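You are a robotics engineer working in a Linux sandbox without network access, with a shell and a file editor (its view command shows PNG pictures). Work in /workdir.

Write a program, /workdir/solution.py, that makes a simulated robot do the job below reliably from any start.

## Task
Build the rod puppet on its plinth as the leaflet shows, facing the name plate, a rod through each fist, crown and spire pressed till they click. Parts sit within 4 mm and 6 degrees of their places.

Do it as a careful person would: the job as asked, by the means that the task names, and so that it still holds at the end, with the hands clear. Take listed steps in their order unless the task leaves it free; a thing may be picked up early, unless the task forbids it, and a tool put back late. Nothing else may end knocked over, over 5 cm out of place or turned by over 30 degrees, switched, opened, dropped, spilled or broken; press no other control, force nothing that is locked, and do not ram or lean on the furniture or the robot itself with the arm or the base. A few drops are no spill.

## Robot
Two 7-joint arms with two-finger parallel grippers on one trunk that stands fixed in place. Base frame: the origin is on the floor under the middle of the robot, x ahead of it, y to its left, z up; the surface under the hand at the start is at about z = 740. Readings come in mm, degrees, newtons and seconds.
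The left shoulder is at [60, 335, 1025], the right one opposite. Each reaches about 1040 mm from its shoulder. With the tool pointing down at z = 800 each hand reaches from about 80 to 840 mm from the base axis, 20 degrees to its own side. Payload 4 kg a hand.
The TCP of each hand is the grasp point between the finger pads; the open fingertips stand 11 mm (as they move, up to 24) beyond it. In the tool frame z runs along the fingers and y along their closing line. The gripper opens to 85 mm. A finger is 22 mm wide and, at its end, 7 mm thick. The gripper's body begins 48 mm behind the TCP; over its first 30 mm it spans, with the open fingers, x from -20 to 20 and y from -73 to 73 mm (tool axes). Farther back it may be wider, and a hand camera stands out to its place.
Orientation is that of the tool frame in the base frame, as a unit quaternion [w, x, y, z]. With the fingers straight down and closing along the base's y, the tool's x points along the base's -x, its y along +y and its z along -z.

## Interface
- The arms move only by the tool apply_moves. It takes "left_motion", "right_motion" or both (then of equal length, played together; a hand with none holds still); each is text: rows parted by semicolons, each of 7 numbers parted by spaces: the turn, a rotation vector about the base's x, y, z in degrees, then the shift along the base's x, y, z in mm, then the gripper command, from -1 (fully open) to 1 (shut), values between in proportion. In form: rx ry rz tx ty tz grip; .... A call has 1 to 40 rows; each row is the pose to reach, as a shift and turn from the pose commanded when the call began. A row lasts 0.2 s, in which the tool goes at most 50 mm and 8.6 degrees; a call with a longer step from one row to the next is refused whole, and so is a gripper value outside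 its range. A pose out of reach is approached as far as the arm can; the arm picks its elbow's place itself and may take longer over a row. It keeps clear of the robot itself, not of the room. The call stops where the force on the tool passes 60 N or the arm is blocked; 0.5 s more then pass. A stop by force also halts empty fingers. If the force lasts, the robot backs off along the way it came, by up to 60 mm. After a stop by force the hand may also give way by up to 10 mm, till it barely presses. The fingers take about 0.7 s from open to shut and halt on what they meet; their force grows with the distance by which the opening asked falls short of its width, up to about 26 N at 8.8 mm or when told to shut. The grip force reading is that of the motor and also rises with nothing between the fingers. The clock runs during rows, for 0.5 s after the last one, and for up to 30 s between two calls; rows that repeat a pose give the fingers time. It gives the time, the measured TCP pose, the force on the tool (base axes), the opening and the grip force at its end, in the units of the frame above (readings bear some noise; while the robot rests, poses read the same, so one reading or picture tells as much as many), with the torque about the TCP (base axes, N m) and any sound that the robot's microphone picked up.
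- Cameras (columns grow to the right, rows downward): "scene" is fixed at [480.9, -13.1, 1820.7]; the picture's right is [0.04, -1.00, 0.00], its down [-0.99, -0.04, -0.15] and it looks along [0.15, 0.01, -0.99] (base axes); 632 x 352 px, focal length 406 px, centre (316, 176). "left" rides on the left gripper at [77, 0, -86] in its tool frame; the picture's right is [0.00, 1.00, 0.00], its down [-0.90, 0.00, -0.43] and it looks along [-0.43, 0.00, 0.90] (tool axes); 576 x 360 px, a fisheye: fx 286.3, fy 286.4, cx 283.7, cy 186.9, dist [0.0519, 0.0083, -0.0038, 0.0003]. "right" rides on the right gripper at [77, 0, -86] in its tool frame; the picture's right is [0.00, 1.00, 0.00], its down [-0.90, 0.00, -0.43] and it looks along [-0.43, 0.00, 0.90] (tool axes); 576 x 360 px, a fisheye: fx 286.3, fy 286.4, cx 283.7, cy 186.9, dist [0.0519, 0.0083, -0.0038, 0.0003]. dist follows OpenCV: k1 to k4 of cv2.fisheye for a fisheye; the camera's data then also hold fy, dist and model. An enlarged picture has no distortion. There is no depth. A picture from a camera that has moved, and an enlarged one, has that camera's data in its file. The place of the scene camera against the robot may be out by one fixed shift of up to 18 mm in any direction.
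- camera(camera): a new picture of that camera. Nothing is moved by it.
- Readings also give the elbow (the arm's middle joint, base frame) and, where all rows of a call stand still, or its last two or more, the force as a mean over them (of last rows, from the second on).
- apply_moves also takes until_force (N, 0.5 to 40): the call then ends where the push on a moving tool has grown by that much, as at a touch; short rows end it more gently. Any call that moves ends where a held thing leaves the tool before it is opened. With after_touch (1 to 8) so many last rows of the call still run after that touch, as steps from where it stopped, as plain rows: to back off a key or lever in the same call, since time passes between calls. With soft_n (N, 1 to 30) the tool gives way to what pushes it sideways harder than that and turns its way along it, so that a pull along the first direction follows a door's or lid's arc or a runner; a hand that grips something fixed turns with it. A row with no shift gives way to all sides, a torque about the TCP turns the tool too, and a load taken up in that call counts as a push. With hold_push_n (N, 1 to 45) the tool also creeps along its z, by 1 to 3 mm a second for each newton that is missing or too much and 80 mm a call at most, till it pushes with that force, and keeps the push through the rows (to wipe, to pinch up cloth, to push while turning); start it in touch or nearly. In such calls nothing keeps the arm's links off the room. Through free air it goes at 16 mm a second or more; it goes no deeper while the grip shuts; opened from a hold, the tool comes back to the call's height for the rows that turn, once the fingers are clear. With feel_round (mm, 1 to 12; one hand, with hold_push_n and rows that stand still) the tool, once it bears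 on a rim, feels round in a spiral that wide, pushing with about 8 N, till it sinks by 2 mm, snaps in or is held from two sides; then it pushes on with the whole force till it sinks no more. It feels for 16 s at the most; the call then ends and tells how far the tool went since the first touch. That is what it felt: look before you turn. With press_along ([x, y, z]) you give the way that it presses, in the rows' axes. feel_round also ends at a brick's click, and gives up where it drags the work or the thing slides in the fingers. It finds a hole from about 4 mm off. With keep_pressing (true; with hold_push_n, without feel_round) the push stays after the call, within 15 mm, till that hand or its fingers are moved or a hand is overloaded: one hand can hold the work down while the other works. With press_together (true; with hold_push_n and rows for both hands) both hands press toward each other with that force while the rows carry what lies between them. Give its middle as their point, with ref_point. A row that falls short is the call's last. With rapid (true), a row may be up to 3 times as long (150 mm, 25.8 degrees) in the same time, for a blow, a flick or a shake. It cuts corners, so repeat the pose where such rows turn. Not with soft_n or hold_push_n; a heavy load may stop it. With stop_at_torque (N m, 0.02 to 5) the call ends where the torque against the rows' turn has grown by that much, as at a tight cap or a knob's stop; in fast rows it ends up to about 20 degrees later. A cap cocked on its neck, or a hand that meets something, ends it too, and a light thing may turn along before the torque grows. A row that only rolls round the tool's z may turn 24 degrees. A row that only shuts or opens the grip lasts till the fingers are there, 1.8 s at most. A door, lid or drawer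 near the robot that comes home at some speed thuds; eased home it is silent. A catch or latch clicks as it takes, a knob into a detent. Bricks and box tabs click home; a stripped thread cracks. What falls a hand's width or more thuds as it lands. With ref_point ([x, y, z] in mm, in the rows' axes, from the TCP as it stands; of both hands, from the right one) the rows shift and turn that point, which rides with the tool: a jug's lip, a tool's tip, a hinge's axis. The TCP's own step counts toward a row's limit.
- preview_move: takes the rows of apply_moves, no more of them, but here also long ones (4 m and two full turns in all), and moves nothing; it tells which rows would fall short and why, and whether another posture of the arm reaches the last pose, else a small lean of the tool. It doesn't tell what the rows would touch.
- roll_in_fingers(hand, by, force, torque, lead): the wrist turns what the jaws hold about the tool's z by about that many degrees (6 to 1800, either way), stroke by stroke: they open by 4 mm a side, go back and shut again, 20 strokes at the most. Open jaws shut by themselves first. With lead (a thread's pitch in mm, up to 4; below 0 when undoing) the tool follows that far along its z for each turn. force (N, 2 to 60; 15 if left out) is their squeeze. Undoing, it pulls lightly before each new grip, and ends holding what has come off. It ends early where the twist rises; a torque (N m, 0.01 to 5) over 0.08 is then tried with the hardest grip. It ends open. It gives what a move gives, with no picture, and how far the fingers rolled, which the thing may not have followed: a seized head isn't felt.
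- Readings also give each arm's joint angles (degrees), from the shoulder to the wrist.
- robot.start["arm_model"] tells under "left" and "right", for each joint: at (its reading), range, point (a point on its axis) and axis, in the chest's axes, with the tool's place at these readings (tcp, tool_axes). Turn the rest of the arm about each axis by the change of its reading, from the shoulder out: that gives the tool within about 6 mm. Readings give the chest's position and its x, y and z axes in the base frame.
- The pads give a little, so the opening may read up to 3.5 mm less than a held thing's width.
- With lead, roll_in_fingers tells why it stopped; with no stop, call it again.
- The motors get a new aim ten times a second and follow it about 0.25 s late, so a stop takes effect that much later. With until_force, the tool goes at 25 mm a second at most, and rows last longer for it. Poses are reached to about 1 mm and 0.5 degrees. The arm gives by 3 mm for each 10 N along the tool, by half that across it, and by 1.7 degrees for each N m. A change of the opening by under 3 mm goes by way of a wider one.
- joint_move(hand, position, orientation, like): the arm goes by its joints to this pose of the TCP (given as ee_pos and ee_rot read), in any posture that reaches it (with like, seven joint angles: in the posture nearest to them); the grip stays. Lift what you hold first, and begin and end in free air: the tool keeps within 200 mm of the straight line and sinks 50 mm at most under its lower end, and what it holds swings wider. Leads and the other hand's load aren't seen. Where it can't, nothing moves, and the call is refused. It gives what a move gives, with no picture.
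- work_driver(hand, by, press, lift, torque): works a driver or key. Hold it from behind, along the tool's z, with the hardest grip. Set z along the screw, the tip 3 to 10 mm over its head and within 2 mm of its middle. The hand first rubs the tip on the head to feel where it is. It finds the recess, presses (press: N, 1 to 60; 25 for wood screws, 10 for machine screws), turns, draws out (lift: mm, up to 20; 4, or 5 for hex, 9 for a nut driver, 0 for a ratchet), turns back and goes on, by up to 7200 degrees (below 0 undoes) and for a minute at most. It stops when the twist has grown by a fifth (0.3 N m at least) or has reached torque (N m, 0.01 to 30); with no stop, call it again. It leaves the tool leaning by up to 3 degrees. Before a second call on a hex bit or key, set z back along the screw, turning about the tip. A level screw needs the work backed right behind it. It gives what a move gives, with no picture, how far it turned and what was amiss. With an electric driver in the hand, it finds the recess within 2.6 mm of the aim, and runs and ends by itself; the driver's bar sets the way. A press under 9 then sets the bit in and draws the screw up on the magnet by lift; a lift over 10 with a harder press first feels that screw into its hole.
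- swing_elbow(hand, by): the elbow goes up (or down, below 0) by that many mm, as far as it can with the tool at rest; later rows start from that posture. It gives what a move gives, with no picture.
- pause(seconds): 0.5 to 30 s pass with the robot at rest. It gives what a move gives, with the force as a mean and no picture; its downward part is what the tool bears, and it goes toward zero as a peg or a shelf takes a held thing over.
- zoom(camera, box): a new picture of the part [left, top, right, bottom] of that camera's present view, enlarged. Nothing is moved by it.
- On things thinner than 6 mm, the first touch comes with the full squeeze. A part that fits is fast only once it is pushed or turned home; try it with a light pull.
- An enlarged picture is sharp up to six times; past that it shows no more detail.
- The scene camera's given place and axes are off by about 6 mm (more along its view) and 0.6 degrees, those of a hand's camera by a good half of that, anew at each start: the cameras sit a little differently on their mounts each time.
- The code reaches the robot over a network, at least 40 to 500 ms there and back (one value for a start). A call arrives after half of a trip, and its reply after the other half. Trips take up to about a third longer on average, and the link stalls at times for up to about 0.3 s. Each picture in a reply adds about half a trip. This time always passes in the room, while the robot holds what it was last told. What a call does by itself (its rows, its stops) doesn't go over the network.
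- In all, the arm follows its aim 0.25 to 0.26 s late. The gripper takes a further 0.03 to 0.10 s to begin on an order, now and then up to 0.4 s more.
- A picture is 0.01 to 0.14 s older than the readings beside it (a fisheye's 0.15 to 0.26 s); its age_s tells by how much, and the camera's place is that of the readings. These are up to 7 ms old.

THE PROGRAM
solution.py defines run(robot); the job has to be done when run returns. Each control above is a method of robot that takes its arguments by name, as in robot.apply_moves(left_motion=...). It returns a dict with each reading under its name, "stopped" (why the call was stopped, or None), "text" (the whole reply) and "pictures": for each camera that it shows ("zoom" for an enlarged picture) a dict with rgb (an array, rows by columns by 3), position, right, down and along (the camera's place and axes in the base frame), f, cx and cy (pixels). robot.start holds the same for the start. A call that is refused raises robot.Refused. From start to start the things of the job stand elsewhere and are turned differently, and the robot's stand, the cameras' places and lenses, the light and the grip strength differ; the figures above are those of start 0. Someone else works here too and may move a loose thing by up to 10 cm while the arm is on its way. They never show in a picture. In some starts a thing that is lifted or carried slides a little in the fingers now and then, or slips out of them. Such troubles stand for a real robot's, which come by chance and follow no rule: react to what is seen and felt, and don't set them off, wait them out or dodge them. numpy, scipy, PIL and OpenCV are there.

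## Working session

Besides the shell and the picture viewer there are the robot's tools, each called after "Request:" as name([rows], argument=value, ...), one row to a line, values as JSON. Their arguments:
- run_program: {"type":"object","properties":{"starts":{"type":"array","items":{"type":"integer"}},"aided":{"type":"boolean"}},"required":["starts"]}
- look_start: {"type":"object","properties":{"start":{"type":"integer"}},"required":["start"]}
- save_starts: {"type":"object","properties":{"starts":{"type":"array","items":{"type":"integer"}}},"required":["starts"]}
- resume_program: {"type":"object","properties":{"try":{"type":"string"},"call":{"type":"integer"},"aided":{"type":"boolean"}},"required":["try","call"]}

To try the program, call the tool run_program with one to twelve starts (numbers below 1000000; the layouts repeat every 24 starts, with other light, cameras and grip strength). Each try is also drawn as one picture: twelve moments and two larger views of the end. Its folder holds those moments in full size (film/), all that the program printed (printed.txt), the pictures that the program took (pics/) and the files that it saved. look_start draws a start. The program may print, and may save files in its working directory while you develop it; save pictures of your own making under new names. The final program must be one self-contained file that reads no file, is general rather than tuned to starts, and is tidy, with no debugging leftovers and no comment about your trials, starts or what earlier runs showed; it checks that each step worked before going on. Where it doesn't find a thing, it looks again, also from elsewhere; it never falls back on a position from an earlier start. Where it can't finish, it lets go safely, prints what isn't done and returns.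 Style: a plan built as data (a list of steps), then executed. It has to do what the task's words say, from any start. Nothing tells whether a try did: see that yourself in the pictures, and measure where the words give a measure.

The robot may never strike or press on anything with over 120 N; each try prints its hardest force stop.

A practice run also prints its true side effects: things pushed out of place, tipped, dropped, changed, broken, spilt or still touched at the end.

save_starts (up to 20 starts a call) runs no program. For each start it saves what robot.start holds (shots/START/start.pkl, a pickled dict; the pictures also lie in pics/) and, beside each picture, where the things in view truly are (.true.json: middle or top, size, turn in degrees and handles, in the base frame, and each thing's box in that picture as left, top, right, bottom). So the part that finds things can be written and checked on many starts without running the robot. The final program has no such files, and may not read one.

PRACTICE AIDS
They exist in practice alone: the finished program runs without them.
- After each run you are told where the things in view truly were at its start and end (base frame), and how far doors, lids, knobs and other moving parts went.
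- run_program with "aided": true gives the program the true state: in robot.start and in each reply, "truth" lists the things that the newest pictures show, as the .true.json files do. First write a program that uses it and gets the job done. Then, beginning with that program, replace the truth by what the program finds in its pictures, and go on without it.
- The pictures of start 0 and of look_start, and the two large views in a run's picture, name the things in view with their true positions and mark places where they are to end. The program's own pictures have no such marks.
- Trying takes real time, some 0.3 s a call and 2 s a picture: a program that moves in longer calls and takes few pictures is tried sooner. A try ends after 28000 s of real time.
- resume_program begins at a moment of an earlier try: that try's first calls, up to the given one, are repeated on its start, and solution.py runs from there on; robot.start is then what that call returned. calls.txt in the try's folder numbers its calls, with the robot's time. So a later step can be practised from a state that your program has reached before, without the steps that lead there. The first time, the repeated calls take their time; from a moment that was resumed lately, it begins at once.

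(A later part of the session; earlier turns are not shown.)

```bash
cd /workdir; cat src/90_plan.py; sed -n 1,330p src/95_work.py
```

```text
# -------------------------------------------------------------------------------------------- plan

@dataclass
class Step:
    """One part and its seat in the puppet's frame.  'through' names what it has to enter on its way
    down, each with the height above the seat at which they meet."""
    name: str
    shape: Shape
    position: tuple
    through: dict
    yaw: float = 0.0
    tenon: bool = False
    clicks: bool = False

    @property
    def seat(self):
        return pose(self.position, rot(Z * self.yaw))

    @property
    def rise(self):
        return max(self.through.values())

    @property
    def mate(self):
        """The name of what the part rests in."""
        return list(self.through)[-1]

    @property
    def touch(self):
        """The force that counts as a touch on the way in."""
        return 2.5 if self.tenon else 4.0

    @property
    def tip(self):
        """The point of the part that goes in first."""
        return -Z * self.rise * self.tenon


PLAN = [
    Step("centre rod", CENTRE_ROD, (0, 0, -25), {"plinth": 25}),
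    Step("skirt", SKIRT, (0, 0, 0), {"centre rod": 199}),
    Step("belt", BELT, (0, 0, 95), {"centre rod": 104}),
    Step("torso", TORSO, (0, 0, 109), {"centre rod": 90}),
    Step("wing", WING, (0, 30, 148.8), {"torso": 14}, tenon=True),
    Step("collar", COLLAR, (0, 0, 169), {"centre rod": 30}),
    Step("left upper arm", UPPER_ARM, (28, 0, 162.2), {"torso": 14}, tenon=True),
    Step("right upper arm", UPPER_ARM, (-28, 0, 162.2), {"torso": 14}, yaw=180, tenon=True),
    Step("left forearm", FOREARM, (72, 0, 132.2), {"left upper arm": 14}, tenon=True),
    Step("right forearm", FOREARM, (-72, 0, 132.2), {"right upper arm": 14}, tenon=True),
    Step("left hand rod", HAND_ROD, (72, -50, -22), {"left forearm": 165.7, "plinth": 22}),
    Step("right hand rod", HAND_ROD, (-72, -50, -22), {"right forearm": 165.7, "plinth": 22}),
    Step("head", HEAD, (0, 0, 180), {"centre rod": 19}),
    Step("crown", CROWN, (0, 0, 236), {"head": 10}, clicks=True),
    Step("spire", SPIRE, (0, 0, 266), {"crown": 9}, clicks=True),
]
STEPS = {step.name: step for step in PLAN}
SEATS = {"plinth": np.eye(4), **{step.name: step.seat for step in PLAN}}

# -------------------------------------------------------------------------------------------- work

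HOVER, CLOSE, NEAR, ENTRY = 38.0, 12.0, 5.0, 6.0
HANDOVER_COST, ATTEMPTS = 6.0, 7
TOUCH, CLICK_FORCES = 4.0, (15, 25, 38)
WELL = (2.2, 3.5)
SIGHTLINES = heading(np.arange(-120, 121, 20)[:, None], [-15, -30, -45, -60]).reshape(-1, 3)
GLANCES = (0, -27, 27)
MEETING_SPOTS = [(540, 0, 1060), (520, 110, 1000), (520, -110, 1000), (560, 0, 1150)]
TRAY_MOVES = np.array(list(itertools.product((0, -25, -50, -75, -100, -125, 25), (0, -30, 30, -60, 60), (0, -14, 14, -28, 28))))
TAPS = [(0, 0, 0), (0, 0, 0), (1.4, 0, 0), (-1.4, 0, 0), (0, 1.4, 0), (0, -1.4, 0)]


def in_hand(hand, scale=1.0):
    """How far a load may sit otherwise in the fingers than it is thought to."""
    arm = hand.load.centre - hand.tool[:3, 3]
    return scale * spread([2.5, 1.2, 2.5], np.array([4, 5, 4]) * min(1, 60 / (norm(arm) + 1)), hand.tool[:3, :3], arm)


def leverage(tools):
    """What it costs that these grasps lie off a tenon's axis, where a push on it tilts it."""
    return norm(place(tools, 14 * Z)[:, :2], axis=-1) / 10


def offset(shape, T, seat):
    """How far a part at this pose is from a seat, in mm and degrees."""
    turn = angle(T[:3, 2], seat[:3, 2]) if shape.round else gap(T, seat)[1]
    return norm(place(T, shape.centre) - place(seat, shape.centre)), turn


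class Builder:
    """Carries out the steps of the plan."""

    def __init__(self, robot):
        self.robot = robot
        self.scene = Scene(robot, [Body(step.name, step.shape) for step in PLAN])
        self.hands, self.plinth = self.scene.hands, self.scene.plinth
        self.bodies = {body.name: body for body in self.scene.things}
        self.rng = np.random.default_rng(0)
        self.doubts, self.tray_homes, self.clicked = 0, {}, set()

    def seat(self, step):
        return self.plinth.pose @ step.seat

    def others(self, *bodies):
        return [b for b in self.scene.known if b not in bodies]

    def varied(self, costs):
        """The costs, shaken the more the oftener the present step has gone wrong."""
        return costs + min(self.doubts, 3) * self.rng.random(np.shape(costs))

    # Choosing hands and grasps

    def placings(self, step, hand, tools, widths):
        """The ways to fit a part by these grasps, and their costs."""
        ways, costs = place_ways(hand, step.shape, self.seat(step), step.rise + HOVER, tools, widths,
                                 self.others(self.bodies[step.name]))
        return ways, costs + step.tenon * leverage(tools)[:, None]

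    def takings(self, step, hand, most=60):
        """The best grasps with which a hand could fit a part: tool poses, openings and costs."""
        tools, widths, costs = grasps(step.shape)
        costs = costs + self.placings(step, hand, tools, widths)[1].min(1)
        turns = spins(step.shape)[::3]
        best = np.repeat(shortlist(tools, costs, most // min(len(turns), 4)), len(turns))
        return np.tile(turns, (len(best) // len(turns), 1, 1)) @ tools[best], widths[best], costs[best]

    def lift(self, step, part):
        """How far a part has to be raised to come free."""
        return max(LIFT, step.rise + HOVER) if norm((part.pose - self.seat(step))[:2, 3]) < 10 else LIFT

    def pickings(self, step):
        """The hand and the part with which a step goes best; the ways to pick it, their openings and costs."""
        tools, widths, own = grasps(step.shape)
        parts = [p for p in self.scene.loose if p.shape is step.shape]
        if not parts:
            raise Lost(f"the {step.name} wasn't found")
        offers = []
        for part, hand in itertools.product(parts, self.hands):
            ways, costs = pick_ways(hand, part, self.lift(step, part), tools, widths, self.scene.known)
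            rows = np.flatnonzero(np.isfinite(costs.min(1)))
            if len(rows):
                onward = self.placings(step, hand, tools[rows], widths[rows])[1].min(1)
                offers.append((hand, part, rows, ways[rows], costs[rows] + self.varied(own[rows, None]), onward))
        direct = min([np.min(costs.min(1) + onward) for *_, costs, onward in offers], default=0)
        takings = {}
        for hand, _, rows, _, costs, onward in offers:
            if costs.min() + HANDOVER_COST + 3 < direct:
                if hand not in takings:
                    takings[hand] = self.takings(step, hand.other)
                for i in shortlist(tools[rows], costs.min(1), 25):
                    shared = sharing_costs(tools[rows[i]], widths[rows[i]], *takings[hand][:2]) + takings[hand][2]
                    onward[i] = min(onward[i], HANDOVER_COST + shared.min(initial=np.inf), 60)
        offers = [(hand, part, ways.reshape(-1, 3, 4, 4), np.repeat(widths[rows], ways.shape[1]),
                   (costs + onward[:, None]).ravel()) for hand, part, rows, ways, costs, onward in offers]
        if not any(np.isfinite(offer[-1]).any() for offer in offers):
            raise NoWay(f"no hand can pick up the {step.name}")
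        return min(offers, key=lambda offer: offer[-1].min())

    # The second hand as an eye

    @staticmethod
    def best_way(hand, ways, costs):
        """The number of the way that a hand would take, and its spheres along it."""
        for best, _, spheres in hand.choices(ways, costs, 2.0):
            return best, spheres
        raise NoWay(f"the {hand.side} hand finds no clear way")

    def watch(self, hand, sights, spheres, rival=None):
        """Puts a hand clear of the other's spheres along its way, where its camera has a good view of
        some bodies, each given with a point that matters.  It looks across the view of a rival eye,
        or else across its own present one."""
        focus = np.mean([point for _, point in sights], 0)
        busy = spheres.reshape(-1, 4) + [0, 0, 0, 45]
        solids = self.others(hand.other.load, *(body for body, _ in sights))
        now, patches = hand.camera.pose, []
        for body, point in sights:
            points, normals = place(body.pose, body.shape.surface[0][:1500]), body.shape.surface[1][:1500]
            near = np.argsort(norm(points - point, axis=1))[:300:5]
            patches.append((points[near], normals[near] @ body.pose[:3, :3].T))

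        def blindness(eye):
            sameness = abs(unit(focus - eye) @ unit(focus - (now[:3, 3] if rival is None else rival)))
            if rival is None and sameness > 0.85:
                return np.inf
            cost = (7 if rival is None else 3) * sameness
            for points, normals in patches:
                facing = np.sum(normals * unit(eye - points), 1) > 0.2
                cost += 6 * np.mean(np.r_[hidden((points + 3 * normals)[facing], eye, solids, spheres[0]), 1])
            return cost + abs(angle(eye - focus, Z) - 60) / 25 + max(norm(focus - eye), 300) / 250

        poses = hand.viewpoints(focus, SIGHTLINES, [250, 330, 430], GLANCES).reshape(-1, 12 * len(GLANCES), 4, 4)
        poses = poses[hand.reaches(poses.reshape(-1, 1, 4, 4)).reshape(len(poses), -1).any(1)]
        costs = self.varied([blindness(eye) for eye in (poses[:, 0] @ hand.camera.mount)[:, :3, 3]])
        poses, costs = poses.reshape(-1, 4, 4), np.add.outer(costs, np.tile(np.abs(GLANCES) / 50, 12)).ravel()
        if (angle(focus - now[:3, 3], now[:3, :3] @ rot(X * 14) @ Z) < 25 and apart(hand.spheres(), busy) > 0
                and not self.doubts):
            poses, costs = np.concatenate([poses, hand.tool[None]]), np.r_[costs, blindness(now[:3, 3]) - 1.5]
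        hand.open()
        try:
            self.scene.go(hand, poses[:, None], costs, 15, busy)
        except NoWay:
            self.scene.park(hand, busy)

    # Taking hold

    def grip(self, hand, part, grasp, width):
        """From a little way back, closes the fingers on a part."""
        way = backed(part.pose @ grasp, [40, 20, 8, 0])
        if finger_room(way[None], width + FINGER_PLAY, self.others(part))[0] < 0:
            raise Trouble(f"the fingers have no room at the {part.name}")
        hand.slide(way[0], width + FINGER_PLAY, step=12, settle=3)
        hand.slide(way[2], step=4, settle=0, until_force=5)
        hand.slide(shifted(way[3], (hand.aim - hand.tool)[:3, 3]), step=2, until_force=5)
        if gap(hand.tool, way[3])[0] > 3:
            hand.slide(way[0], step=8)
            raise Lost(f"the fingers met something on their way to the {part.name}")
        hand.slide(opening=0)
        if not max(width - 5, EMPTY) < hand.width < width + 3:
            hand.slide(opening=max(width, hand.width) + FINGER_PLAY, settle=3)
            hand.slide(way[0], step=8)
            raise Lost(f"the fingers didn't close on the {part.name}")
        hand.load, hand.hold = part, inv(hand.tool) @ part.pose

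    def approach(self, hand, thing, ways, widths, costs):
        """Goes the cheapest of the ways to a thing and looks at it from close by.  Gives the grasp and its width."""
        hand.open()
        best, spheres = self.best_way(hand, ways, costs)
        site = ways[best, 1, :3, 3]
        self.watch(hand.other, [(thing, site)], spheres, (ways[best, 0] @ hand.camera.mount)[:3, 3])
        near = [b for b in self.scene.loose if norm((b.centre - site)[:2]) < 230]
        if near and not self.doubts:
            for body in self.scene.missed(self.scene.pictures(extent(*near)), near):
                raise Lost(f"the {body.name} isn't where it was")
        best = self.scene.go(hand, ways, costs)
        grasp, views = inv(thing.pose) @ ways[best, 1], self.scene.pictures(extent(thing, margin=12))
        if (self.scene.locate({thing: spread([2.5, 2.5, 1.5], [2, 2, 3])}, views)[thing].match < SEEN_WELL
                or self.scene.missed(views, [thing])):
            thing.pose = None
            raise Lost(f"the {thing.name} isn't where it was")
        return grasp, widths[best]

    def pick(self, step):
        """Picks up a part for the step, and tells which hand has it."""
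        try:
            hand, found, *ways = self.pickings(step)
        except NoWay:
            self.make_room(step)
            hand, found, *ways = self.pickings(step)
        part = self.bodies[step.name]
        part.pose, found.pose = found.pose, part.pose
        lift = self.lift(step, part)
        self.grip(hand, part, *self.approach(hand, part, *ways))
        hand.slide(shifted(hand.aim, lift * Z), step=6)
        return hand

    # Sliding a tray

    def make_room(self, step):
        """Slides a tray as little as will let a hand get at a part that stands on it or lies by it."""
        tools, widths, own = grasps(step.shape)
        rows = shortlist(tools, own, 90)
        tools, widths = tools[rows], widths[rows]
        onward = {hand: own[rows] + np.minimum(self.placings(step, hand, tools, widths)[1].min(1), 2 * HANDOVER_COST)
                  for hand in self.hands}
        offers = []
        for part, tray in itertools.product(self.scene.loose, self.scene.trays):
            if part.shape is not step.shape or tray.pose is None or tray.distance(part.centre) > 70:
                continue
            cargo = [tray, *self.scene.riders(tray)]
            for x, y, turn in TRAY_MOVES[1:]:
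                move, cost = shifted(turned(np.eye(4), Z * turn, tray.centre), [x, y, 0]), math.hypot(x, y) / 25 + abs(turn) / 14
                if cost + 4 < min((offer[0] for offer in offers), default=np.inf) and self.slides_freely(cargo, move):
                    after = {b: Body(b.name, b.shape, move @ b.pose) if b in cargo else b for b in self.scene.known}
                    cost += self.varied(min(np.min(pick_ways(hand, after[part], LIFT, tools, widths, list(after.values()))[1]
                                                   .min(1) + onward[hand]) for hand in self.hands))
                    offers += [(cost, tray, move @ tray.pose)] * bool(np.isfinite(cost))
        for _, tray, target in sorted(offers, key=lambda offer: offer[0])[:6]:
            with contextlib.suppress(NoWay):
                self.tray_homes.setdefault(tray, tray.pose)
                return self.slide_tray(tray, target)
        raise Lost(f"no hand can get at the {step.name}")

    def slides_freely(self, cargo, move):
        """Whether a tray and what it carries stay on the table and come no nearer than 8 mm to anything."""
        points, tray = np.vstack([place(body.pose, body.shape.cloud[::2]) for body in cargo]), cargo[0].pose
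        way = place(between(tray, move @ tray, [0, 0.25, 0.5, 0.75, 1]) @ inv(tray), points)
        free = clearance(way, self.others(*cargo), 8.0, False)
        return free[1:].min() >= free[0] and Evidence([], [], self.scene.table).overhang(way[-1]).max() < 0

    def slide_tray(self, tray, target):
        """Slides a tray by one of its posts to this pose."""
        cargo, (tools, widths, own) = [tray, *self.scene.riders(tray)], grasps(tray.shape)
        there, back = (np.stack([backed(T, [BACK_OFF])[:, 0], T, U], 1) for T, U in itertools.permutations([tray.pose @ tools, target @ tools]))
        costs = {hand: self.varied(own) + way_costs(hand, there, [0], [0, 8, 20, 40, BACK_OFF], widths, self.others(tray))
                 + way_costs(hand, back, [0], [0, 8, 20, 40, BACK_OFF], widths, self.others(*cargo)) for hand in self.hands}
        hand = min(costs, key=lambda h: costs[h].min())
        seats = {body: inv(tray.pose) @ body.pose for body in cargo[1:]}
        self.grip(hand, tray, *self.approach(hand, tray, there, widths, costs[hand]))
        hand.carry(shifted(target, Z * (tray.pose[2, 3] - target[2, 3] + 0.5)), step=3, until_force=15)
        hand.let_go()
        for body, seat in seats.items():
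            body.pose = tray.pose @ seat
        evidence = Evidence(self.scene.pictures(extent(*cargo, margin=25)), self.others(*cargo), self.scene.table)
        found = evidence.polish(tray, evidence.weigh(tray, [tray.pose], standing(tray.shape), 1.5), standing(tray.shape), 1.5)
        if found.quality < FOUND:
            raise Lost(f"the {tray.name} can't be made out")
        for body, seat in {**seats, tray: np.eye(4)}.items():
            body.pose = found.pose @ seat

    def put_trays_back(self):
        for tray, home in self.tray_homes.items():
            if tray.pose is not None and np.any(np.greater(gap(tray.pose, home), (28, 16))):
                if self.slides_freely([tray, *self.scene.riders(tray)], home @ inv(tray.pose)):
                    self.slide_tray(tray, home)

    def hand_over(self, step, giver):
        """Passes the part to the other hand in a grasp with which that can fit it."""
        taker, part = giver.other, giver.load
        tools, widths, costs = self.takings(step, taker)
        costs = self.varied(costs + sharing_costs(inv(giver.hold), giver.width, tools, widths))
        rows = np.argsort(costs)[:min(10, np.isfinite(costs).sum())]
        if not len(rows):
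            raise Stuck(f"neither hand can fit the {step.name} as it is held")
        tools, widths, costs = tools[rows], widths[rows], costs[rows]
        pointings = heading(-giver.chain.outward * np.array([[20], [45], [70], [95]]), [10, -15, -40, -65]).reshape(-1, 1, 3)
        turns = axes_from(pointings, np.cross(pointings, Z)) @ rot(Z * np.arange(0, 360, 30.0)[:, None])
        gives = backed(pose(np.reshape(MEETING_SPOTS, (-1, 1, 3)), turns.reshape(-1, 3, 3)).reshape(-1, 4, 4), [0, BACK_OFF])
        effort = giver.efforts(gives)[0].min(1)
        gives = gives[np.argsort(effort)[:300]]
        takes = backed(gives[:, :1] @ giver.hold @ tools, [BACK_OFF, 0])
        totals = np.array([taker.efforts(ways)[0].min(1) for ways in takes]) + costs
        totals[clearance(moved(takes[:, :, 0], gripper(85)), self.others(part)) < 15] = np.inf
        busy = self.best_way(giver, gives, totals.min(1))[1].reshape(-1, 4) + [0, 0, 0, 35]
        taker.open()
        if apart(taker.spheres(), busy) < 0:
            self.scene.park(taker, busy)
        meeting = giver.go(gives, totals.min(1), 25)
        best = taker.go(takes[meeting, :, :1], totals[meeting], 3)
        views = self.scene.pictures(extent(part, margin=22))
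        self.scene.seek_load(giver, views)
        if self.scene.locate({part: in_hand(giver)}, views)[part].match < SEEN_WELL:
            raise Trouble(f"the {step.name} can't be made out in the fingers")
        if np.isinf(sharing_costs(inv(giver.hold), giver.width, tools[[best]], widths[[best]], 1)[0]):
            raise Trouble(f"the {step.name} has slid in the fingers")
        self.grip(taker, part, tools[best], widths[best])
        giver.let_go()
        return taker

    def set_down(self, hand):
        """Lays the load on a free spot of the table."""
        part, shape = hand.load, hand.load.shape
        spots = SPOTS[::5, ::5].reshape(-1, 3) + Z * (TABLE_Z + 10)
        spots = spots[Evidence([], [], self.scene.table).overhang(spots) < -shape.radius - 40]
        spots = spots[clearance(spots[:, None], self.others(part), 200.0, False) > shape.radius + 25]
        if not len(spots):
            raise NoWay(f"there is no room to lay the {part.name} down")
        turns = rot(Z * self.rng.uniform(0, 360, (1500, 1))) @ np.tile(rests(shape), (5, 1, 1))
        places = spots[self.rng.integers(len(spots), size=len(turns))] - turns @ shape.centre
        places[:, 2] = TABLE_Z - (turns[:, 2] @ shape.cloud.T).min(1)
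        at = pose(places, turns) @ inv(hand.hold)
        ways = np.stack([shifted(at, 45 * Z), at, backed(at, [BACK_OFF])[:, 0]], 1)
        costs = way_costs(hand, ways, [0, 20], [0, 20, BACK_OFF], np.full(len(ways), hand.width), self.others(part))
        self.scene.park(hand.other, hand.spheres())
        best = hand.go(ways, costs)
        hand.slide(shifted(ways[best, 1], 12 * Z), step=4, until_force=TOUCH)
        hand.slide(shifted(hand.aim, -20 * Z), step=1, until_force=TOUCH)
        hand.let_go()

    # Fitting a part

    def rest(self, step):
        """The step's seat on what carries it, as that stands now."""
        carrier = self.bodies[step.mate] if step.tenon else self.plinth
        return carrier.pose @ inv(SEATS[carrier.name]) @ step.seat

    def anchor(self, body, scale=1.0):
        """Takes a built part to rest on its seat, and tells how far its play may have taken it from there."""
        if body is self.plinth:
            return spread([1.5, 1.5, 0.5], [0.1, 0.1, 0.5]) * scale
        step = STEPS[body.name]
        aside, above = norm(step.position[:2]), step.position[2]
        body.pose = pose(self.rest(step)[:3, 3], body.pose[:3, :3])
        return spread([0.6 + above / 150 + aside / 60] * 2 + [0.5 + aside / 80], scale * np.array([1.5, 1.5, 4]),
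                      arm=body.centre - body.pose[:3, 3])

    def entry(self, step, mate):
        """The pose at which the part's tip just meets its mate as that stands now."""
        met = mate.pose @ inv(SEATS[mate.name]) @ shifted(step.seat, step.through[mate.name] * Z)
```

```bash
cd /workdir; sed -n 331,600p src/95_work.py; cat dev/tail.py
```

```text
        spun = self.bodies[step.name].pose if step.shape.round else self.seat(step)
        return met if step.tenon else pose(met[:3, 3], rot(swing(spun[:3, 2], Z)) @ spun[:3, :3])

    def goal(self, step, mate):
        """The pose at which the part sits in its mate, with the mate drawn straight as far as it is loose."""
        T, seat = self.entry(step, mate) @ pose(-step.through[mate.name] * Z), self.seat(step)
        if step.tenon:
            return turned(T, Z * rotvec(seat[:3, :3] @ T[:3, :3].T)[2], mate.pose[:3, 3])
        return T if step.clicks else shifted(T, (seat - T)[:3, 3] * [1, 1, 0])

    def sight(self, step, hand, mate, scale, earlier=()):
        """Measures the load against its mate.  Gives the views and the doubt that is left, in mm."""
        part, gate = hand.load, place(self.entry(step, mate), step.tip)
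        views = [*earlier, *self.scene.pictures(extent(part, mate, self.plinth),
                                                np.vstack([box_round(p, 32, 70) for p in (gate, place(part.pose, step.tip))]))]
        if scale >= 1:
            self.scene.seek_load(hand, views)
        fits = self.scene.locate({part: in_hand(hand, scale), **{b: self.anchor(b, scale) for b in (mate, self.plinth)}}, views)
        for body in (part, mate):
            if fits[body].match < SEEN_WELL and fits[body].length > 30:
                raise (Trouble if body is part else Lost)(f"the {body.name} can't be made out")
        errors = fits[part].errors_at(place(part.pose, step.tip)) - fits[mate].errors_at(gate)
        return views, norm(errors[:2], 2)

    def line_up(self, step, hand, mate, twice):
        """Brings the load's tip close over the place where it enters the mate."""
        for scale, height in ((1, CLOSE), (0.6, NEAR), (0.4, NEAR), (0.4, NEAR)):
            views, doubt = self.sight(step, hand, mate, scale)
            wanted = self.entry(step, mate) @ pose(height * Z)
            miss, turn = place(wanted, step.tip) - place(hand.load.pose, step.tip), gap(wanted, hand.load.pose)[1]
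            if norm(miss[:2]) < 2 + doubt and abs(miss[2]) < 15 and turn < 2.5:
                break
            if turn > 6 and np.isinf(self.placings(step, hand, inv(hand.hold)[None], [hand.width])[1].min()):
                raise Trouble(f"the {step.name} has turned in the fingers")
            hand.carry(wanted, step=3, until_force=step.touch)
            views = ()
        for again in (twice, False):
            if again or doubt > (0.27 if step.tenon else 0.45):
                sights = [(body, place(self.entry(step, mate), step.tip)) for body in (hand.load, mate)]
                with contextlib.suppress(NoWay):
                    self.watch(hand.other, sights, hand.spheres(loaded=False)[None])
                views, doubt = self.sight(step, hand, mate, 0.7, views)
                doubt *= 0.7
        hand.carry(self.entry(step, mate) @ pose(NEAR * Z), step=2, until_force=step.touch)

    def lower(self, hand, target, step, idle, slack, force):
        """Lowers the load to a pose, giving way to what pushes it aside.  Tells whether it came within
        the slack of it, and by how much it gave way."""
        give = np.zeros(3)
        for _ in range(6):
            stopped = hand.carry(shifted(target, give), step=step, until_force=force)["stopped"]
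            if not stopped or hand.load.pose[2, 3] - target[2, 3] < slack:
                return True, give
            hand.rest()
            side = (hand.force - idle) * [1, 1, 0]
            if norm(side) < 0.8 or norm(give) > 4:
                break
            give = give + unit(side) * np.clip(0.2 * norm(side), 0.6, 1.5)
            hand.slide(shifted(hand.aim, 0.5 * Z + unit(side) * 0.6), step=1)
            step = min(step, 2)
        return False, give

    def enter(self, step, hand, mate):
        """Gets the load's tip into the mate; gives the force on the free hand and how far it was led aside."""
        for attempt, tap in enumerate(np.array(TAPS)):
            self.line_up(step, hand, mate, attempt == 1)
            entry = shifted(self.entry(step, mate), tap)
            hand.carry(entry @ pose(2 * Z), step=1, until_force=step.touch)
            hand.rest()
            idle, depth = hand.force, 4 if step.clicks else ENTRY
            done, give = self.lower(hand, entry @ pose(-depth * Z), 0.55, idle, 1.3, step.touch)
            if done:
                return idle, tap + give
            hand.carry(entry @ pose(NEAR * Z), step=2)
        raise Trouble(f"the {step.name} doesn't go into the {mate.name}")

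    def press(self, step, hand, goal):
        """Presses the load home till it clicks."""
        for force in CLICK_FORCES:
            reply = hand.carry(shifted(goal, -(3 + 0.3 * force) * Z), step=0.8, until_force=force)
            hand.slide(pose(hand.tool[:3, 3] + 2 * Z, hand.aim[:3, :3]), step=2)
            if "click" in reply["text"]:
                self.clicked.add(step.name)
                return

    def settle(self, step, hand, goal, idle):
        """Takes the load the last of its way; where it sticks, looks, sets it straight and pushes harder."""
        if step.clicks:
            return self.press(step, hand, goal)
        for force in (step.touch, 5, 8):
            self.lower(hand, shifted(goal, -4 * Z), 0.7, idle, 5.5, force)
            if (hand.load.pose - goal)[2, 3] > 1.5:
                self.sight(step, hand, self.bodies[step.mate], 1)
                goal = self.goal(step, self.bodies[step.mate])
            if (rise := (hand.load.pose - goal)[2, 3]) <= 1.5:
                return
            hand.carry(shifted(goal, rise * Z), step=1, until_force=force)
        if rise > 12:
            raise Trouble(f"the {step.name} sticks above its seat")

    def insert(self, step, hand):
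        """Lowers the load from over its seat, through all its mates, until it rests."""
        heights = [rise + CLOSE for rise in step.through.values()][1:] + [0]
        for name, height in zip(step.through, heights):
            mate = self.bodies[name]
            idle, give = self.enter(step, hand, mate)
            goal = shifted(self.goal(step, mate), give * (name == "plinth" or step.tenon or step.clicks))
            if (hand.load.pose - goal)[2, 3] > height + 12:
                goal = shifted(goal, self.lower(hand, shifted(goal, (height or 7) * Z), 4, idle, 5, step.touch)[1])
        self.settle(step, hand, goal, idle)

    def fit_part(self, step, hand):
        """Carries the load to the puppet, fits it and lets go."""
        part = hand.load
        ways, costs = (v[0] for v in self.placings(step, hand, inv(hand.hold)[None], [hand.width]))
        best, spheres = self.best_way(hand, ways, costs := self.varied(costs))
        there = Body(part.name, part.shape, ways[best, 0] @ hand.hold)
        sights = [(there, place(there.pose, step.tip))]
        sights += [(self.bodies[name], place(self.seat(step), step.tip + rise * Z)) for name, rise in step.through.items()]
        self.watch(hand.other, sights, spheres[:, :len(hand.spheres(loaded=False))], (ways[best, 0] @ hand.camera.mount)[:3, 3])
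        top = ways[self.scene.go(hand, ways, costs), 0, 2, 3]
        try:
            self.insert(step, hand)
        except Trouble:
            if hand.load:
                hand.slide(shifted(hand.aim, Z * max(top - hand.aim[2, 3], 0)), step=5, until_force=10)
            else:
                hand.let_go(20)
            raise
        hand.let_go()

    # Checking

    def placed(self, step):
        """Whether a part for the step stands in its mate; if so, it becomes the step's part."""
        part = self.bodies[step.name]
        for found in self.scene.loose:
            if found.shape is step.shape and np.all(np.less(offset(step.shape, found.pose, self.seat(step)), (12, 25))):
                part.pose, found.pose = found.pose, part.pose
                return True
        return False

    def sits(self, step, height=4.0, turn=6.0):
        """Whether a part that stands in its mate is far enough down, turned rightly and, if need be, clicked."""
        T = self.bodies[step.name].pose
        return ((T - self.rest(step))[2, 3] < height and (step.name in self.clicked or not step.clicks)
                and (step.shape.round or abs(rotvec(T[:3, :3] @ self.seat(step)[:3, :3].T)[2]) < turn))

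    def check(self, step):
        """Looks whether the part that was let go stands in its mate."""
        part, mate = self.bodies[step.name], self.bodies[next(iter(step.through))]
        views = self.scene.pictures(extent(part, mate, self.plinth), extent(part, margin=20))
        spreads = {part: spread([1.5, 1.5, 2], 2.5), **{body: self.anchor(body) for body in (mate, self.plinth)}}
        if (self.scene.locate(spreads, views)[part].match < SEEN_WELL
                or np.any(np.greater(offset(step.shape, part.pose, self.seat(step)), (12, 25)))):
            part.pose = None
            raise Lost(f"the {step.name} doesn't stand in its place")

    def adjust(self, step):
        """Takes hold of a part where it stands, turns it straight and pushes it home."""
        part, (tools, widths, own) = self.bodies[step.name], grasps(step.shape)
        offers = {hand: pick_ways(hand, part, 0, tools, widths, self.scene.known) for hand in self.hands}
        own = self.varied(own + step.tenon * leverage(tools))[:, None]
        hand = min(offers, key=lambda h: np.min(offers[h][1] + own))
        ways, costs = offers[hand]
        grasp, width = self.approach(hand, part, ways.reshape(-1, 3, 4, 4), np.repeat(widths, ways.shape[1]), (costs + own).ravel())
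        if self.sits(step, *WELL):
            return
        self.grip(hand, part, grasp, width)
        try:
            hand.rest()
            idle, T = hand.force, part.pose
            turn = 0 if step.shape.round else rotvec(self.seat(step)[:3, :3] @ T[:3, :3].T)[2]
            hand.carry(T := turned(T, Z * turn, T[:3, 3]), step=1, until_force=6)
            self.settle(step, hand, shifted(T, Z * min((self.rest(step) - T)[2, 3], 0)), idle)
        finally:
            hand.let_go()
        self.check(step)

    def inspect(self):
        """Measures the whole puppet from all the sides that the hands can get to."""
        views, built = [], self.scene.built
        for azimuth, elevation in ((-55, -25), (-5, -35)):
            for hand in self.hands:
                views += self.scene.visit(hand, place(self.plinth.pose, 150 * Z), azimuth, elevation, extent(*built),
                                          extent(self.plinth, *built), distance=330)
        self.scene.locate({self.plinth: self.anchor(self.plinth), **{body: spread([1.5, 1.5, 0.7], [1.5, 1.5, 3]) for body in built}}, views)

    # Going through the plan

    def attempt(self, step):
        if not self.placed(step) or self.doubts == 3 and not self.sits(step):
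            hand = next((h for h in self.hands if h.load), None) or self.pick(step)
            for _ in range(2):
                if self.placings(step, hand, inv(hand.hold)[None], [hand.width])[1].min() < 16 + 3 * self.doubts:
                    break
                hand = self.hand_over(step, hand)
            self.fit_part(step, hand)
            self.check(step)
        for _ in range(2):
            if not self.sits(step, *WELL):
                with contextlib.suppress(NoWay):
                    self.adjust(step)
        if not self.sits(step):
            raise Trouble(f"the {step.name} isn't home")

    def carry_out(self, step):
        """Does one step; after a trouble it looks again and tries another way."""
        lost, stuck = self.scene.unseen.pose is not None, False
        for self.doubts in range(ATTEMPTS):
            try:
                for hand in self.hands:
                    if hand.load and (stuck or self.doubts == 4):
                        self.set_down(hand)
                        lost = True
                    hand.open()
                if lost:
                    self.scene.survey([(step.shape, step.seat)])
                lost = stuck = False
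                self.attempt(step)
                break
            except (Trouble, self.robot.Refused) as trouble:
                print(f"{step.name}: {trouble}")
                lost, stuck = lost or isinstance(trouble, Lost), isinstance(trouble, Stuck)
        else:
            raise Trouble(f"the {step.name} couldn't be fitted")
        self.scene.built.append(self.bodies[step.name])
        self.doubts = 0
        with contextlib.suppress(Trouble, self.robot.Refused):
            self.put_trays_back()

    def finish(self):
        """Sets right what later steps have disturbed, and gives the names of the parts that are still off."""
        self.inspect()
        for step in PLAN:
            if not self.sits(step, 3, 4.5):
                with contextlib.suppress(Trouble, self.robot.Refused):
                    self.adjust(step)
        return [step.name for step in PLAN if self.bodies[step.name].pose is None or not self.sits(step)]

    def stand_clear(self):
        """Lays down what is still held, puts the trays back and takes both hands away."""
        for hand in sorted(self.hands, key=lambda h: h.load is None):
            with contextlib.suppress(Trouble, self.robot.Refused):
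                if hand.load:
                    self.set_down(hand)
                self.put_trays_back()
            with contextlib.suppress(Trouble, self.robot.Refused):
                self.scene.park(hand)


def run(robot):
    builder = Builder(robot)
    try:
        for step in PLAN:
            builder.carry_out(step)
        off = builder.finish()
        print("Not within tolerance: " + ", ".join(off) if off else "The puppet is built.")
    except (Trouble, robot.Refused) as trouble:
        left = [step.name for step in PLAN[len(builder.scene.built):]] or ["the last check"]
        print(f"Stopped, as {trouble}.  Not done:", ", ".join(left))
    builder.stand_clear()

# ---------------------------------------------------------------- development tail (not in the final program)
import pickle, time, os, json, resource, traceback
np.set_printoptions(suppress=True, linewidth=200, precision=2)
TRUE_NAMES = {'puppet plinth': PLINTH, 'centre rod': CENTRE_ROD, 'carved skirt': SKIRT, 'carved belt': BELT, 'painted torso': TORSO, 'gilt back wing': WING, 'gilt collar': COLLAR, 'white-faced head': HEAD, 'upper arm': UPPER_ARM, 'forearm': FOREARM, 'hand rod': HAND_ROD, 'gilt crown': CROWN, 'crown spire': SPIRE}
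class Spy:
    def __init__(s, robot):
        s._r = robot; s.start = robot.start; s.Refused = robot.Refused; s.log = open('log.txt', 'w'); s.n = 0; s.t = 0; s.last_truth = None; s.t0 = time.time()
    def note(s, *a):
        print('   #', *a, file=s.log, flush=True)
    def __getattr__(s, name):
        f = getattr(s._r, name)
        def g(**k):
            d = {a: (v if not a.endswith('motion') else f"{v.count(';')+1}r " + ' '.join(f'{float(x):.1f}' for x in v.split(';')[-1].split())) if a not in ('position', 'like', 'orientation') else np.round(v, 0 if a != 'orientation' else 2).tolist() for a, v in k.items()}
            try: r = f(**k)
            except s.Refused as e:
                s.n += 1
                print('REFUSED', name, *d.values(), e, file=s.log, flush=True); raise
            s.n += 1; s.t = r.get('time_s', s.t)
            side = k.get('hand') or next((a[:-7] for a in k if a.endswith('motion')), None)
            out = {a[len(side) + 1:]: r[a] for a in r if side and a in (side + '_ee_pos', side + '_force', side + '_width')}
            if name == 'pause': out = {a: r[a] for a in ('left_force', 'right_force')}
            if name == 'joint_move': out['dq'] = round(abs(np.array(r[side + '_joint angles']) - k['like']).max())
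            extra = {a: r[a] for a in r if not a.startswith(('left_', 'right_', 'chest')) and 'joints allow' not in a and a not in ('text', 'pictures', 'time_s', 'truth') and r[a]}
            print(s.n, f'{s.t:.0f}s', name, (side or '')[:1].upper() if name == 'apply_moves' else '', *d.values(), '->', *out.values(), extra or '', file=s.log, flush=True)
            if any(w in r['text'] for w in ('click', 'thud', 'crack')) and not extra: s.note('TEXT', r['text'][-300:])
            if r.get('truth'):
                t = r['truth']; s.last_truth = t['things'] if isinstance(t, dict) else t
            return r
        return g
def pack(v, **extra):
    p = dict(v.lens); p['rgb'] = cv2.imencode('.png', v.rgb)[1]
    return dict(picture=p, camera=v.camera.hand.side, screens=v.screens.astype('f4'), correction=v.camera.correction, **extra)
def against_truth(robot, b):
    near = [x for x in robot.last_truth or [] if TRUE_NAMES.get(x['name']) is b.shape]
    if not near or b.pose is None: return ''
    x = min(near, key=lambda x: norm(b.centre - x['centre']))
    yaw = '' if b.shape.round else f" yaw{wrap(np.degrees(np.arctan2(b.pose[1, 0], b.pose[0, 0])) - x['yaw']):+.0f}"
    return f"E={np.round(b.centre - x['centre'], 1)}{yaw} tilt {angle(b.pose[:3, 2], Z):.0f}/{x['tilt']}"
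def instrument(robot):
    os.makedirs('looks', exist_ok=True); count = [0]
    locate = Scene.locate
    def spy_locate(scene, spreads, views):
        before = {b.name: b.pose for b in scene.known}
        out = locate(scene, spreads, views); count[0] += 1
        pickle.dump(dict(views=[pack(v) for v in views], before=before, spreads={b.name: r for b, r in spreads.items()}, tools={h.side: h.tool for h in scene.hands}, loads={h.side: h.load and h.load.name for h in scene.hands}, after={b.name: b.pose for b in spreads}, truth=robot.last_truth), open(f'looks/{count[0]:03}.pkl', 'wb'))
        for b, f in out.items():
            if b.name != 'plinth' or f.match < .7 or norm(b.centre - place(before[b.name], b.shape.centre)) > 1:
                robot.note(f"look {count[0]}: {b.name} m={f.match:.2f} L={f.length:.0f} d={np.round(b.centre - place(before[b.name], b.shape.centre), 1)} r={np.round(rotvec(b.pose[:3, :3] @ before[b.name][:3, :3].T), 1)}", against_truth(robot, b))
        return out
    Scene.locate = spy_locate
    missed = Scene.missed
    def spy_missed(scene, views, bodies):
        out = missed(scene, views, bodies)
        if out:
            count[0] += 1
            pickle.dump(dict(views=[pack(v) for v in views], before={b.name: b.pose for b in scene.known}, truth=robot.last_truth), open(f'looks/{count[0]:03}.pkl', 'wb'))
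            robot.note(f'look {count[0]}: MISSED', [(b.name, against_truth(robot, b)) for b in out])
        return out
    Scene.missed = spy_missed
    pictures = Scene._pictures; visits = []
    def visit(*a):
        V = pictures(*a); visits.append([pack(v) for v in V]); return V
    Scene._pictures = staticmethod(visit)
    survey = Scene.survey
    def spy_survey(scene, *a, **k):
        visits.clear()
        try: return survey(scene, *a, **k)
        finally:
            pickle.dump(dict(visits=visits, truth=robot.last_truth, after={b.name: b.pose for b in scene.things}), open(f'visits{scene.surveys if scene.surveys > 1 else ""}.pkl', 'wb')); visits.clear()
            robot.note('surveyed; missing:', [b.name for b in scene.things if b.pose is None])
    Scene.survey = spy_survey
    seek = Scene.seek_load
    def spy_seek(scene, hand, views):
        T = hand.load.pose; seek(scene, hand, views)
        if hand.load.pose is not T: robot.note('SLID', np.round(hand.load.centre - place(T, hand.load.shape.centre), 1), round(gap(T, hand.load.pose)[1]), 'deg')
    Scene.seek_load = spy_seek
    def traced(cls, name):
        plain = getattr(cls, name)
        def g(self, *a, **k):
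            c = time.process_time(); robot.note('>', name, *[getattr(x, 'side', None) or x.name for x in a if hasattr(x, 'side') or hasattr(x, 'name')])
            try: out = plain(self, *a, **k)
            except Exception as e:
                if not getattr(e, 'noted', 0): robot.note('!!', name, type(e).__name__, e); e.noted = 1
                raise
            finally:
                if time.process_time() - c > 4: robot.note('<', name, f'cpu {time.process_time() - c:.0f}')
            if name == 'sight': robot.note(f'doubt {out[1]:.2f}')
            return out
        setattr(cls, name, g)
    for name in ('pickings', 'watch', 'grip', 'hand_over', 'set_down', 'sight', 'enter', 'press', 'fit_part', 'check', 'inspect', 'adjust', 'settle', 'make_room', 'slide_tray'):
        if hasattr(Builder, name): traced(Builder, name)
    grip = Builder.grip
    def spy_grip(self, hand, part, grasp, width, *a, **k):
        robot.note(f'grasp at {grasp[:3, 3].round(0)} z={grasp[:3, 2]} y={grasp[:3, 1]} w={width:.1f}; world z={(part.pose @ grasp)[:3, 2]}')
        return grip(self, hand, part, grasp, width, *a, **k)
    Builder.grip = spy_grip
    carry_out = Builder.carry_out
    def spy_carry_out(self, step):
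        sc = self.scene
        state = dict(n=robot.n, start={k: robot.start[k] for k in robot.start if k != 'truth'}, poses={b.name: b.pose for b in sc.things + [sc.unseen]}, built=[b.name for b in sc.built], table=sc.table, surveys=sc.surveys, tray_homes={t.name: T for t, T in self.tray_homes.items()}, clicked=set(self.clicked),
                     hands=[dict(aim=h.aim, opening=h.opening, correction=h.camera.correction, colour_table=h.camera.colour_table, extra=getattr(h, 'dev_state', None)) for h in sc.hands])
        pickle.dump(state, open(f'state_{PLAN.index(step):02}.pkl', 'wb'))
        robot.note(f'===== {PLAN.index(step)} {step.name}  call {robot.n} sim {robot.t:.0f} real {time.time() - robot.t0:.0f} cpu {time.process_time():.0f} mem {resource.getrusage(0).ru_maxrss // 1024}')
        if PLAN.index(step) >= DEV.get('stop', 99): raise Trouble('dev stop')
        return carry_out(self, step)
    Builder.carry_out = spy_carry_out
DEV = json.load(open('/workdir/dev/dev.json')) if os.path.exists('/workdir/dev/dev.json') else {}
ATTEMPTS = DEV.get('attempts', ATTEMPTS)
_plain_run = run
def run(robot):
    resumed = robot.start.get('time_s', 0) > 0
    robot = Spy(robot); instrument(robot)
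    try:
        if resumed:
            state = pickle.load(open(DEV['state'], 'rb')); now = robot.start; robot.start = state['start']; robot.n = state['n']
            init = Builder.__init__
            def restored(self, r):
                init(self, r); sc = self.scene
                for b in sc.things + [sc.unseen]: b.pose = state['poses'][b.name]
                sc.built = [self.bodies[n] for n in state['built']]; sc.table = state['table']; sc.surveys = state['surveys']; self.clicked = state.get('clicked', set()); self.tray_homes = {self.bodies[n]: T for n, T in state.get('tray_homes', {}).items()}
                for h, d in zip(sc.hands, state['hands']):
                    h.aim, h.opening, h.camera.correction, h.camera.colour_table = d['aim'], d['opening'], d['correction'], d['colour_table']
                sc.hands[0].rest()
            Builder.__init__ = restored
            inner = Builder.carry_out
            Builder.carry_out = lambda self, step: None if step.name in state['built'] and self.bodies[step.name] in self.scene.built else inner(self, step)
        _plain_run(robot)
    except Exception:
        robot.note(traceback.format_exc()); print(traceback.format_exc()[-600:])
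    robot.note(f'===== end call {robot.n} sim {robot.t:.0f} real {time.time() - robot.t0:.0f} cpu {time.process_time():.0f} mem {resource.getrusage(0).ru_maxrss // 1024}')
```

```bash
cd /workdir; ls -d runs/021* ; grep -h -o "'heard': '[^']*'" runs/*/log.txt | sort | uniq -c; cat dev/ed.py; cat dev/log.sh; dev/log.sh runs/021_start33 13 170 | head -90
```

```text
runs/021_start25
runs/021_start27
runs/021_start29
runs/021_start33
runs/021_start41
runs/021_start44
      3 'heard': 'snap'
def sub(p, *pairs):
    s=open(p).read()
    for a,b in zip(pairs[::2],pairs[1::2]):
        assert s.count(a)==1,(p,a,s.count(a))
        s=s.replace(a,b)
    open(p,'w').write(s)
def block(p,start,end,new):
    s=open(p).read();a=s.index(start);b=s.index(end,a) if end else len(s);open(p,'w').write(s[:a]+new+s[b:])
H,SC,G,PL,W,V,SE,M,R=['/workdir/src/'+n+'.py' for n in '55_hand 60_scene 65_grasps 90_plan 95_work 40_vision 45_search 25_models 50_room'.split()]
#!/bin/bash
# usage: dev/log.sh START|RUNDIR step[-step] [width] : the log of these steps
if [ -d "/workdir/runs/$1" ]; then d=/workdir/runs/$1; else d=$(ls -d /workdir/runs/*_start$1 | tail -1); fi
a=${2%-*}; b=${2#*-}
awk -v a=$a -v b=$b '/=====/{k=($3=="end")?k:$3} k>=a&&k<=b' $d/log.txt | grep -v -e ' zoom' -e ' camera' -e ' pause' -e '# < ' -e '> sight' ${JM:--e joint_move} | sed -E 's/(joint_move +[a-z]+) \[[^]]*\] \[[^]]*\] \[[^]]*\]/\1/; s/\.0([], ])/\1/g; s/([0-9]\.[0-9][0-9])[0-9]+/\1/g; s/\{.stopped.: "stopped in row ([0-9]+) [^:]*: the force on the tool changed[^}]*\}/TOUCH \1/; s/apply_moves/mv/; s/joint_move/jm/; s/, /,/g; s/ +/ /g; s/\[ /[/g; s/-0 /0 /g; s/\. / /g; s/\.\]/]/g; s/^ # //' | cut -c1-${3:-170}ls: cannot access '/workdir/runs/*_startruns/021_start33': No such file or directory
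awk: fatal: cannot open file `/log.txt' for reading: No such file or directory
```

```bash
cd /workdir; dev/log.sh 021_start33 13 170 | head -70; grep -n -B1 -A2 "snap" runs/021_start*/log.txt | cut -c1-330
```

```text
===== 13 crown call 929 sim 1730 real 2153 cpu 533 mem 464
930 1734s mv L 2r 0 0 0 0 0 0 -1 -> [665.2,-51.7,1029.1] [0.4,0.7,-0.2] 85.2 
> pickings crown
> watch left
look 72: crown m=0.80 L=416 d=[0.3 -2.4 -0.2] r=[0.6 0.8 0.1] E=[0.3 -2.4 -0.4] tilt 1/0
grasp at [9 -2 31] z=[-0.48 0.13 -0.87] y=[-0.26 -0.97 -0 ] w=41.1; world z=[-0.37 0.35 -0.86]
> grip right crown
941 1752s mv R 6r 0.6 0.8 0.1 -8.1 5.8 -22.4 -0.2 -> [505.6,-147.9,803.7] [0.5,0.1,0.1] 51.1 
942 1754s mv R 8r 0 0 0 -11.9 11.3 -27.5 -0.2 5 -> [492,-136.6,777.6] [-0.3,0.1,-0.7] 51.1 
943 1756s mv R 5r 0 0 0 -2 2.9 -7 -0.2 5 -> [490.1,-133.5,771.1] [-0.4,0.6,0] 51.1 
944 1757s mv R 2r 0 0 0 0 0 0 1 -> [490.3,-133.5,771.7] [0.5,-0.6,0.3] 39.4 
945 1760s mv R 12r 0 0 0 0 0 65 1 -> [491.3,-132.7,834.8] [0,0,0.5] 39.4 
> fit_part crown right
> watch left
> enter crown right head
look 73: crown m=0.67 L=703 d=[0.7 1.4 0.4] r=[1.8 -0 -0.6] E=[-0.3 0 0.5] tilt 2/2
look 73: head m=0.77 L=1233 d=[-0.1 -1.5 0.4] r=[0.6 1.5 1.1] E=[-0.5 -0.1 0.3] yaw+0 tilt 2/0
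doubt 0.29
954 1778s mv R 10r -1.5 0.2 0 0.6 -3.2 -25.9 1 4 -> [721.7,-74.9,1060.5] [0.2,0.4,0.2] 39.4 
look 74: crown m=0.64 L=661 d=[0.2 0.2 0.4] r=[-0.9 -0.8 0.3] E=[0.1 -0.3 0.9] tilt 1/3
look 74: head m=0.73 L=1113 d=[-0.3 -0.4 0.1] r=[0.9 -0.2 -0.4] E=[-0.2 0.2 0 ] yaw0 tilt 2/0
doubt 0.23
960 1783s mv R 6r 0.7 0.5 0 -0.3 -0.8 -8.1 1 4 -> [720.3,-75.9,1052.3] [-0.6,-0.2,-0.6] 39.4 
961 1784s mv R 5r 0.2 0.4 0 0.4 0 -3.2 1 4 -> [721.1,-76.1,1048.5] [0.3,-0.1,-0.4] 39.4 
963 1788s mv R 12r -0.2 -0.1 -0.1 0 0.1 -5.8 1 4 -> [719.9,-76.8,1043] [0.4,-0.6,0.3] 39.4 
> settle crown right
> press crown right
964 1793s mv R 18r -0.2 -0.1 0 0.6 0.5 -13.5 1 15 -> [720.2,-74.6,1038] [-0.4,-0.2,9.3] 39.4 {'heard': 'snap'}
965 1795s mv R 7r 0 0 0 -1.2 1 10.8 1 -> [719.7,-74.3,1039] [-0.3,-0.9,-0.5] 39.4 
966 1800s mv R 21r 0.1 -0.3 0 1.5 -1.6 -15.3 1 25 -> [720.8,-75,1037.9] [-1.9,0.3,13.1] 39.6 
967 1802s mv R 9r 0 0 0 -0.9 1.2 15.2 1 -> [721.5,-75,1038.9] [-0.6,-0.5,-1] 39.6 
968 1808s mv R 27r 0.3 0.1 0 0.2 -1.3 -20.6 1 38 -> [721.5,-74.4,1037.7] [-3.4,-0.7,19.6] 39.6 
969 1811s mv R 12r 0 0 0 0.5 1.9 20.4 1 -> [721.2,-74.7,1038.2] [-0.3,0.7,0.9] 39.6 
970 1812s mv R 3r 0 0 0 0 0 0 -0.2 -> [721.2,-74.7,1038.1] [0.6,-0.1,0.1] 49.3 
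971 1814s mv R 7r 0 0 0 -5 -10.9 21.9 -0.2 8 -> [716.5,-85.2,1061.8] [-0.5,0.3,0.7] 49.3 
972 1816s mv R 4r 0 0 0 -8.1 -17.5 35.1 -0.2 -> [707.7,-103.2,1095.9] [-0.5,-0.1,-0.1] 49.3 
> check crown
look 75: crown m=0.87 L=830 d=[0.9 -0.7 -0.5] r=[1.6 0.2 -0.3] E=[-0.5 0.4 1.1] tilt 2/0
look 75: head m=0.73 L=710 d=[0.3 0.7 0.2] r=[-0.7 -0.1 -0.5] E=[-0.8 0.6 0.1] yaw+0 tilt 2/0
> adjust crown
> watch right
978 1824s mv R 2r 0 0 0 0 0 0 -1 -> [707.6,-102.9,1095.8] [-0.6,-0.1,0.5] 85.3 
look 76: crown m=0.85 L=413 d=[1.5 0.5 -1.1] r=[-1.4 0.6 0 ] E=[0.9 0.9 -0 ] tilt 1/0
grasp at [-3 -11 7] z=[0.25 0.93 -0.26] y=[0.97 -0.26 -0 ] w=42.0; world z=[0.87 -0.42 -0.27]
> grip left crown
989 1838s mv L 6r -1.4 0.6 0 23.2 -9.9 -8 -0.2 -> [683.5,-43,1025.4] [0.7,-0.9,-0.3] 52.2 
990 1840s mv L 8r 0 0 0 27.8 -13.4 -8.6 -0.2 5 -> [711.1,-57.8,1014.5] [-0.2,-0.6,0.2] 52.2 
991 1842s mv L 5r 0 0 0 6.4 -2.3 -1.8 -0.2 5 -> [717.1,-59.3,1012.3] [1.2,-0.2,-0.8] 52.2 
992 1844s mv L 2r 0 0 0 0 0 0 1 -> [717,-59.3,1012.6] [0.3,-1.1,0.8] 41.4 
994 1846s mv L 2r 0 0 0 -0.1 0.1 -0.1 1 6 -> [717.1,-59.3,1012.6] [-0.1,-0.9,0.1] 41.4 
> settle crown left
> press crown left
995 1848s mv L 11r 0 0 0 -0.1 0 -7.5 1 15 -> [717.3,-59.4,1012.2] [-1.7,0.5,6.1] 41.4 
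996 1850s mv L 6r 0 0 0 0.5 -0.4 8.8 1 -> [718.1,-59.3,1013.9] [-0.7,-0.2,0.2] 41.4 
997 1854s mv L 19r -0.1 -0.1 0.1 -0.9 0.2 -13.6 1 25 -> [717.4,-59.4,1012] [-1.2,0.4,11.7] 41.4 
998 1857s mv L 8r 0 0 0 1 -0.2 13.4 1 -> [717.5,-59,1012.6] [0.2,0,0.9] 41.4 
999 1862s mv L 24r 0 0 0 -0.8 0 -18.3 1 38 -> [718.1,-61.1,1011.3] [-1.8,1,15] 41.4 
1000 1865s mv L 10r 0 0 0 1.5 -1.7 17.6 1 -> [718.6,-60.8,1014.9] [0.2,0.8,0.1] 41.4 
1001 1868s mv L 3r 0 0 0 0 0 0 -0.2 -> [718.5,-60.7,1014.2] [0.1,-0.1,-0.1] 51.5 
1002 1869s mv L 7r 0 0 0 -21.7 10.4 6.6 -0.2 8 -> [696,-50.9,1021.4] [0.1,-0.9,0.1] 51.5 
1003 1871s mv L 4r 0 0 0 -34.8 16.7 10.6 -0.2 -> [661.6,-35.4,1030.5] [0.7,-0.2,0.7] 51.5 
> check crown
look 77: crown m=0.80 L=825 d=[-2.5 1.6 -1.6] r=[-0.2 0.7 -0.4] E=[1 -0 0.7] tilt 1/0
look 77: head m=0.76 L=802 d=[0.5 0.4 0.5] r=[0.1 -0.9 2.4] E=[0.3 1 0.2] yaw+1 tilt 1/0
look 77: plinth m=0.86 L=282 d=[0.8 -0.5 -0.4] r=[-0 0 -0] E=[0.6 0.1 -0.7] yaw0 tilt 0/0
> adjust crown
1009 1878s mv L 2r 0 0 0 0 0 0 -1 -> [661.7,-35.3,1030.3] [0.2,0.7,-0.1] 85.1 
> watch right
look 78: crown m=0.85 L=411 d=[0.4 0.5 -0.8] r=[-0.2 -0.7 0.4] E=[1.4 0.5 -0 ] tilt 0/0
grasp at [-1 -4 5] z=[0.25 0.93 -0.26] y=[0.97 -0.26 -0 ] w=42.0; world z=[0.87 -0.42 -0.26]
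runs/021_start27/log.txt-1466-   # > press crown right
runs/021_start27/log.txt:1467:1012 2088s apply_moves R 18r 0.1 0.4 -0.0 -0.0 -0.2 -13.1 1.0 15 -> [702.8, -40.4, 1036.4] [-1.5, 0.4, 9.7] 40.5 {'heard': 'snap'}
runs/021_start27/log.txt-1468-1013 2090s apply_moves R 7r 0.0 0.0 0.0 0.1 0.3 10.1 1.0 -> [703.0, -39.9, 1038.3] [0.6, -0.2, -0.6] 40.5 
runs/021_start27/log.txt-1469-1014 2094s apply_moves R 20r -0.1 -0.1 -0.0 -0.0 -0.4 -15.2 1.0 25 -> [702.9, -39.8, 1036.2] [-1.4, 0.6, 13.7] 40.5 
--
runs/021_start29/log.txt-1378-   # > press crown right
runs/021_start29/log.txt:1379:952 2056s apply_moves R 18r -0.1 0.0 0.0 0.3 0.0 -13.1 1.0 15 -> [709.9, -61.6, 1033.0] [-1.9, -0.9, 8.7] 41.6 {'heard': 'snap'}
runs/021_start29/log.txt-1380-953 2058s apply_moves R 7r 0.0 0.0 0.0 -0.2 1.6 10.6 1.0 -> [710.0, -61.1, 1035.1] [0.7, 0.0, 0.1] 41.6 
runs/021_start29/log.txt-1381-954 2063s apply_moves R 21r 0.3 -0.1 0.2 0.4 -2.0 -15.7 1.0 25 -> [709.7, -61.6, 1032.7] [-1.4, 1.5, 15.7] 41.6 
--
runs/021_start33/log.txt-1408-   # > press crown right
runs/021_start33/log.txt:1409:964 1793s apply_moves R 18r -0.2 -0.1 0.0 0.6 0.5 -13.5 1.0 15 -> [720.2, -74.6, 1038.0] [-0.4, -0.2, 9.3] 39.4 {'heard': 'snap'}
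runs/021_start33/log.txt-1410-965 1795s apply_moves R 7r 0.0 0.0 0.0 -1.2 1.0 10.8 1.0 -> [719.7, -74.3, 1039.0] [-0.3, -0.9, -0.5] 39.4 
runs/021_start33/log.txt-1411-966 1800s apply_moves R 21r 0.1 -0.3 -0.0 1.5 -1.6 -15.3 1.0 25 -> [720.8, -75.0, 1037.9] [-1.9, 0.3, 13.1] 39.6 
```

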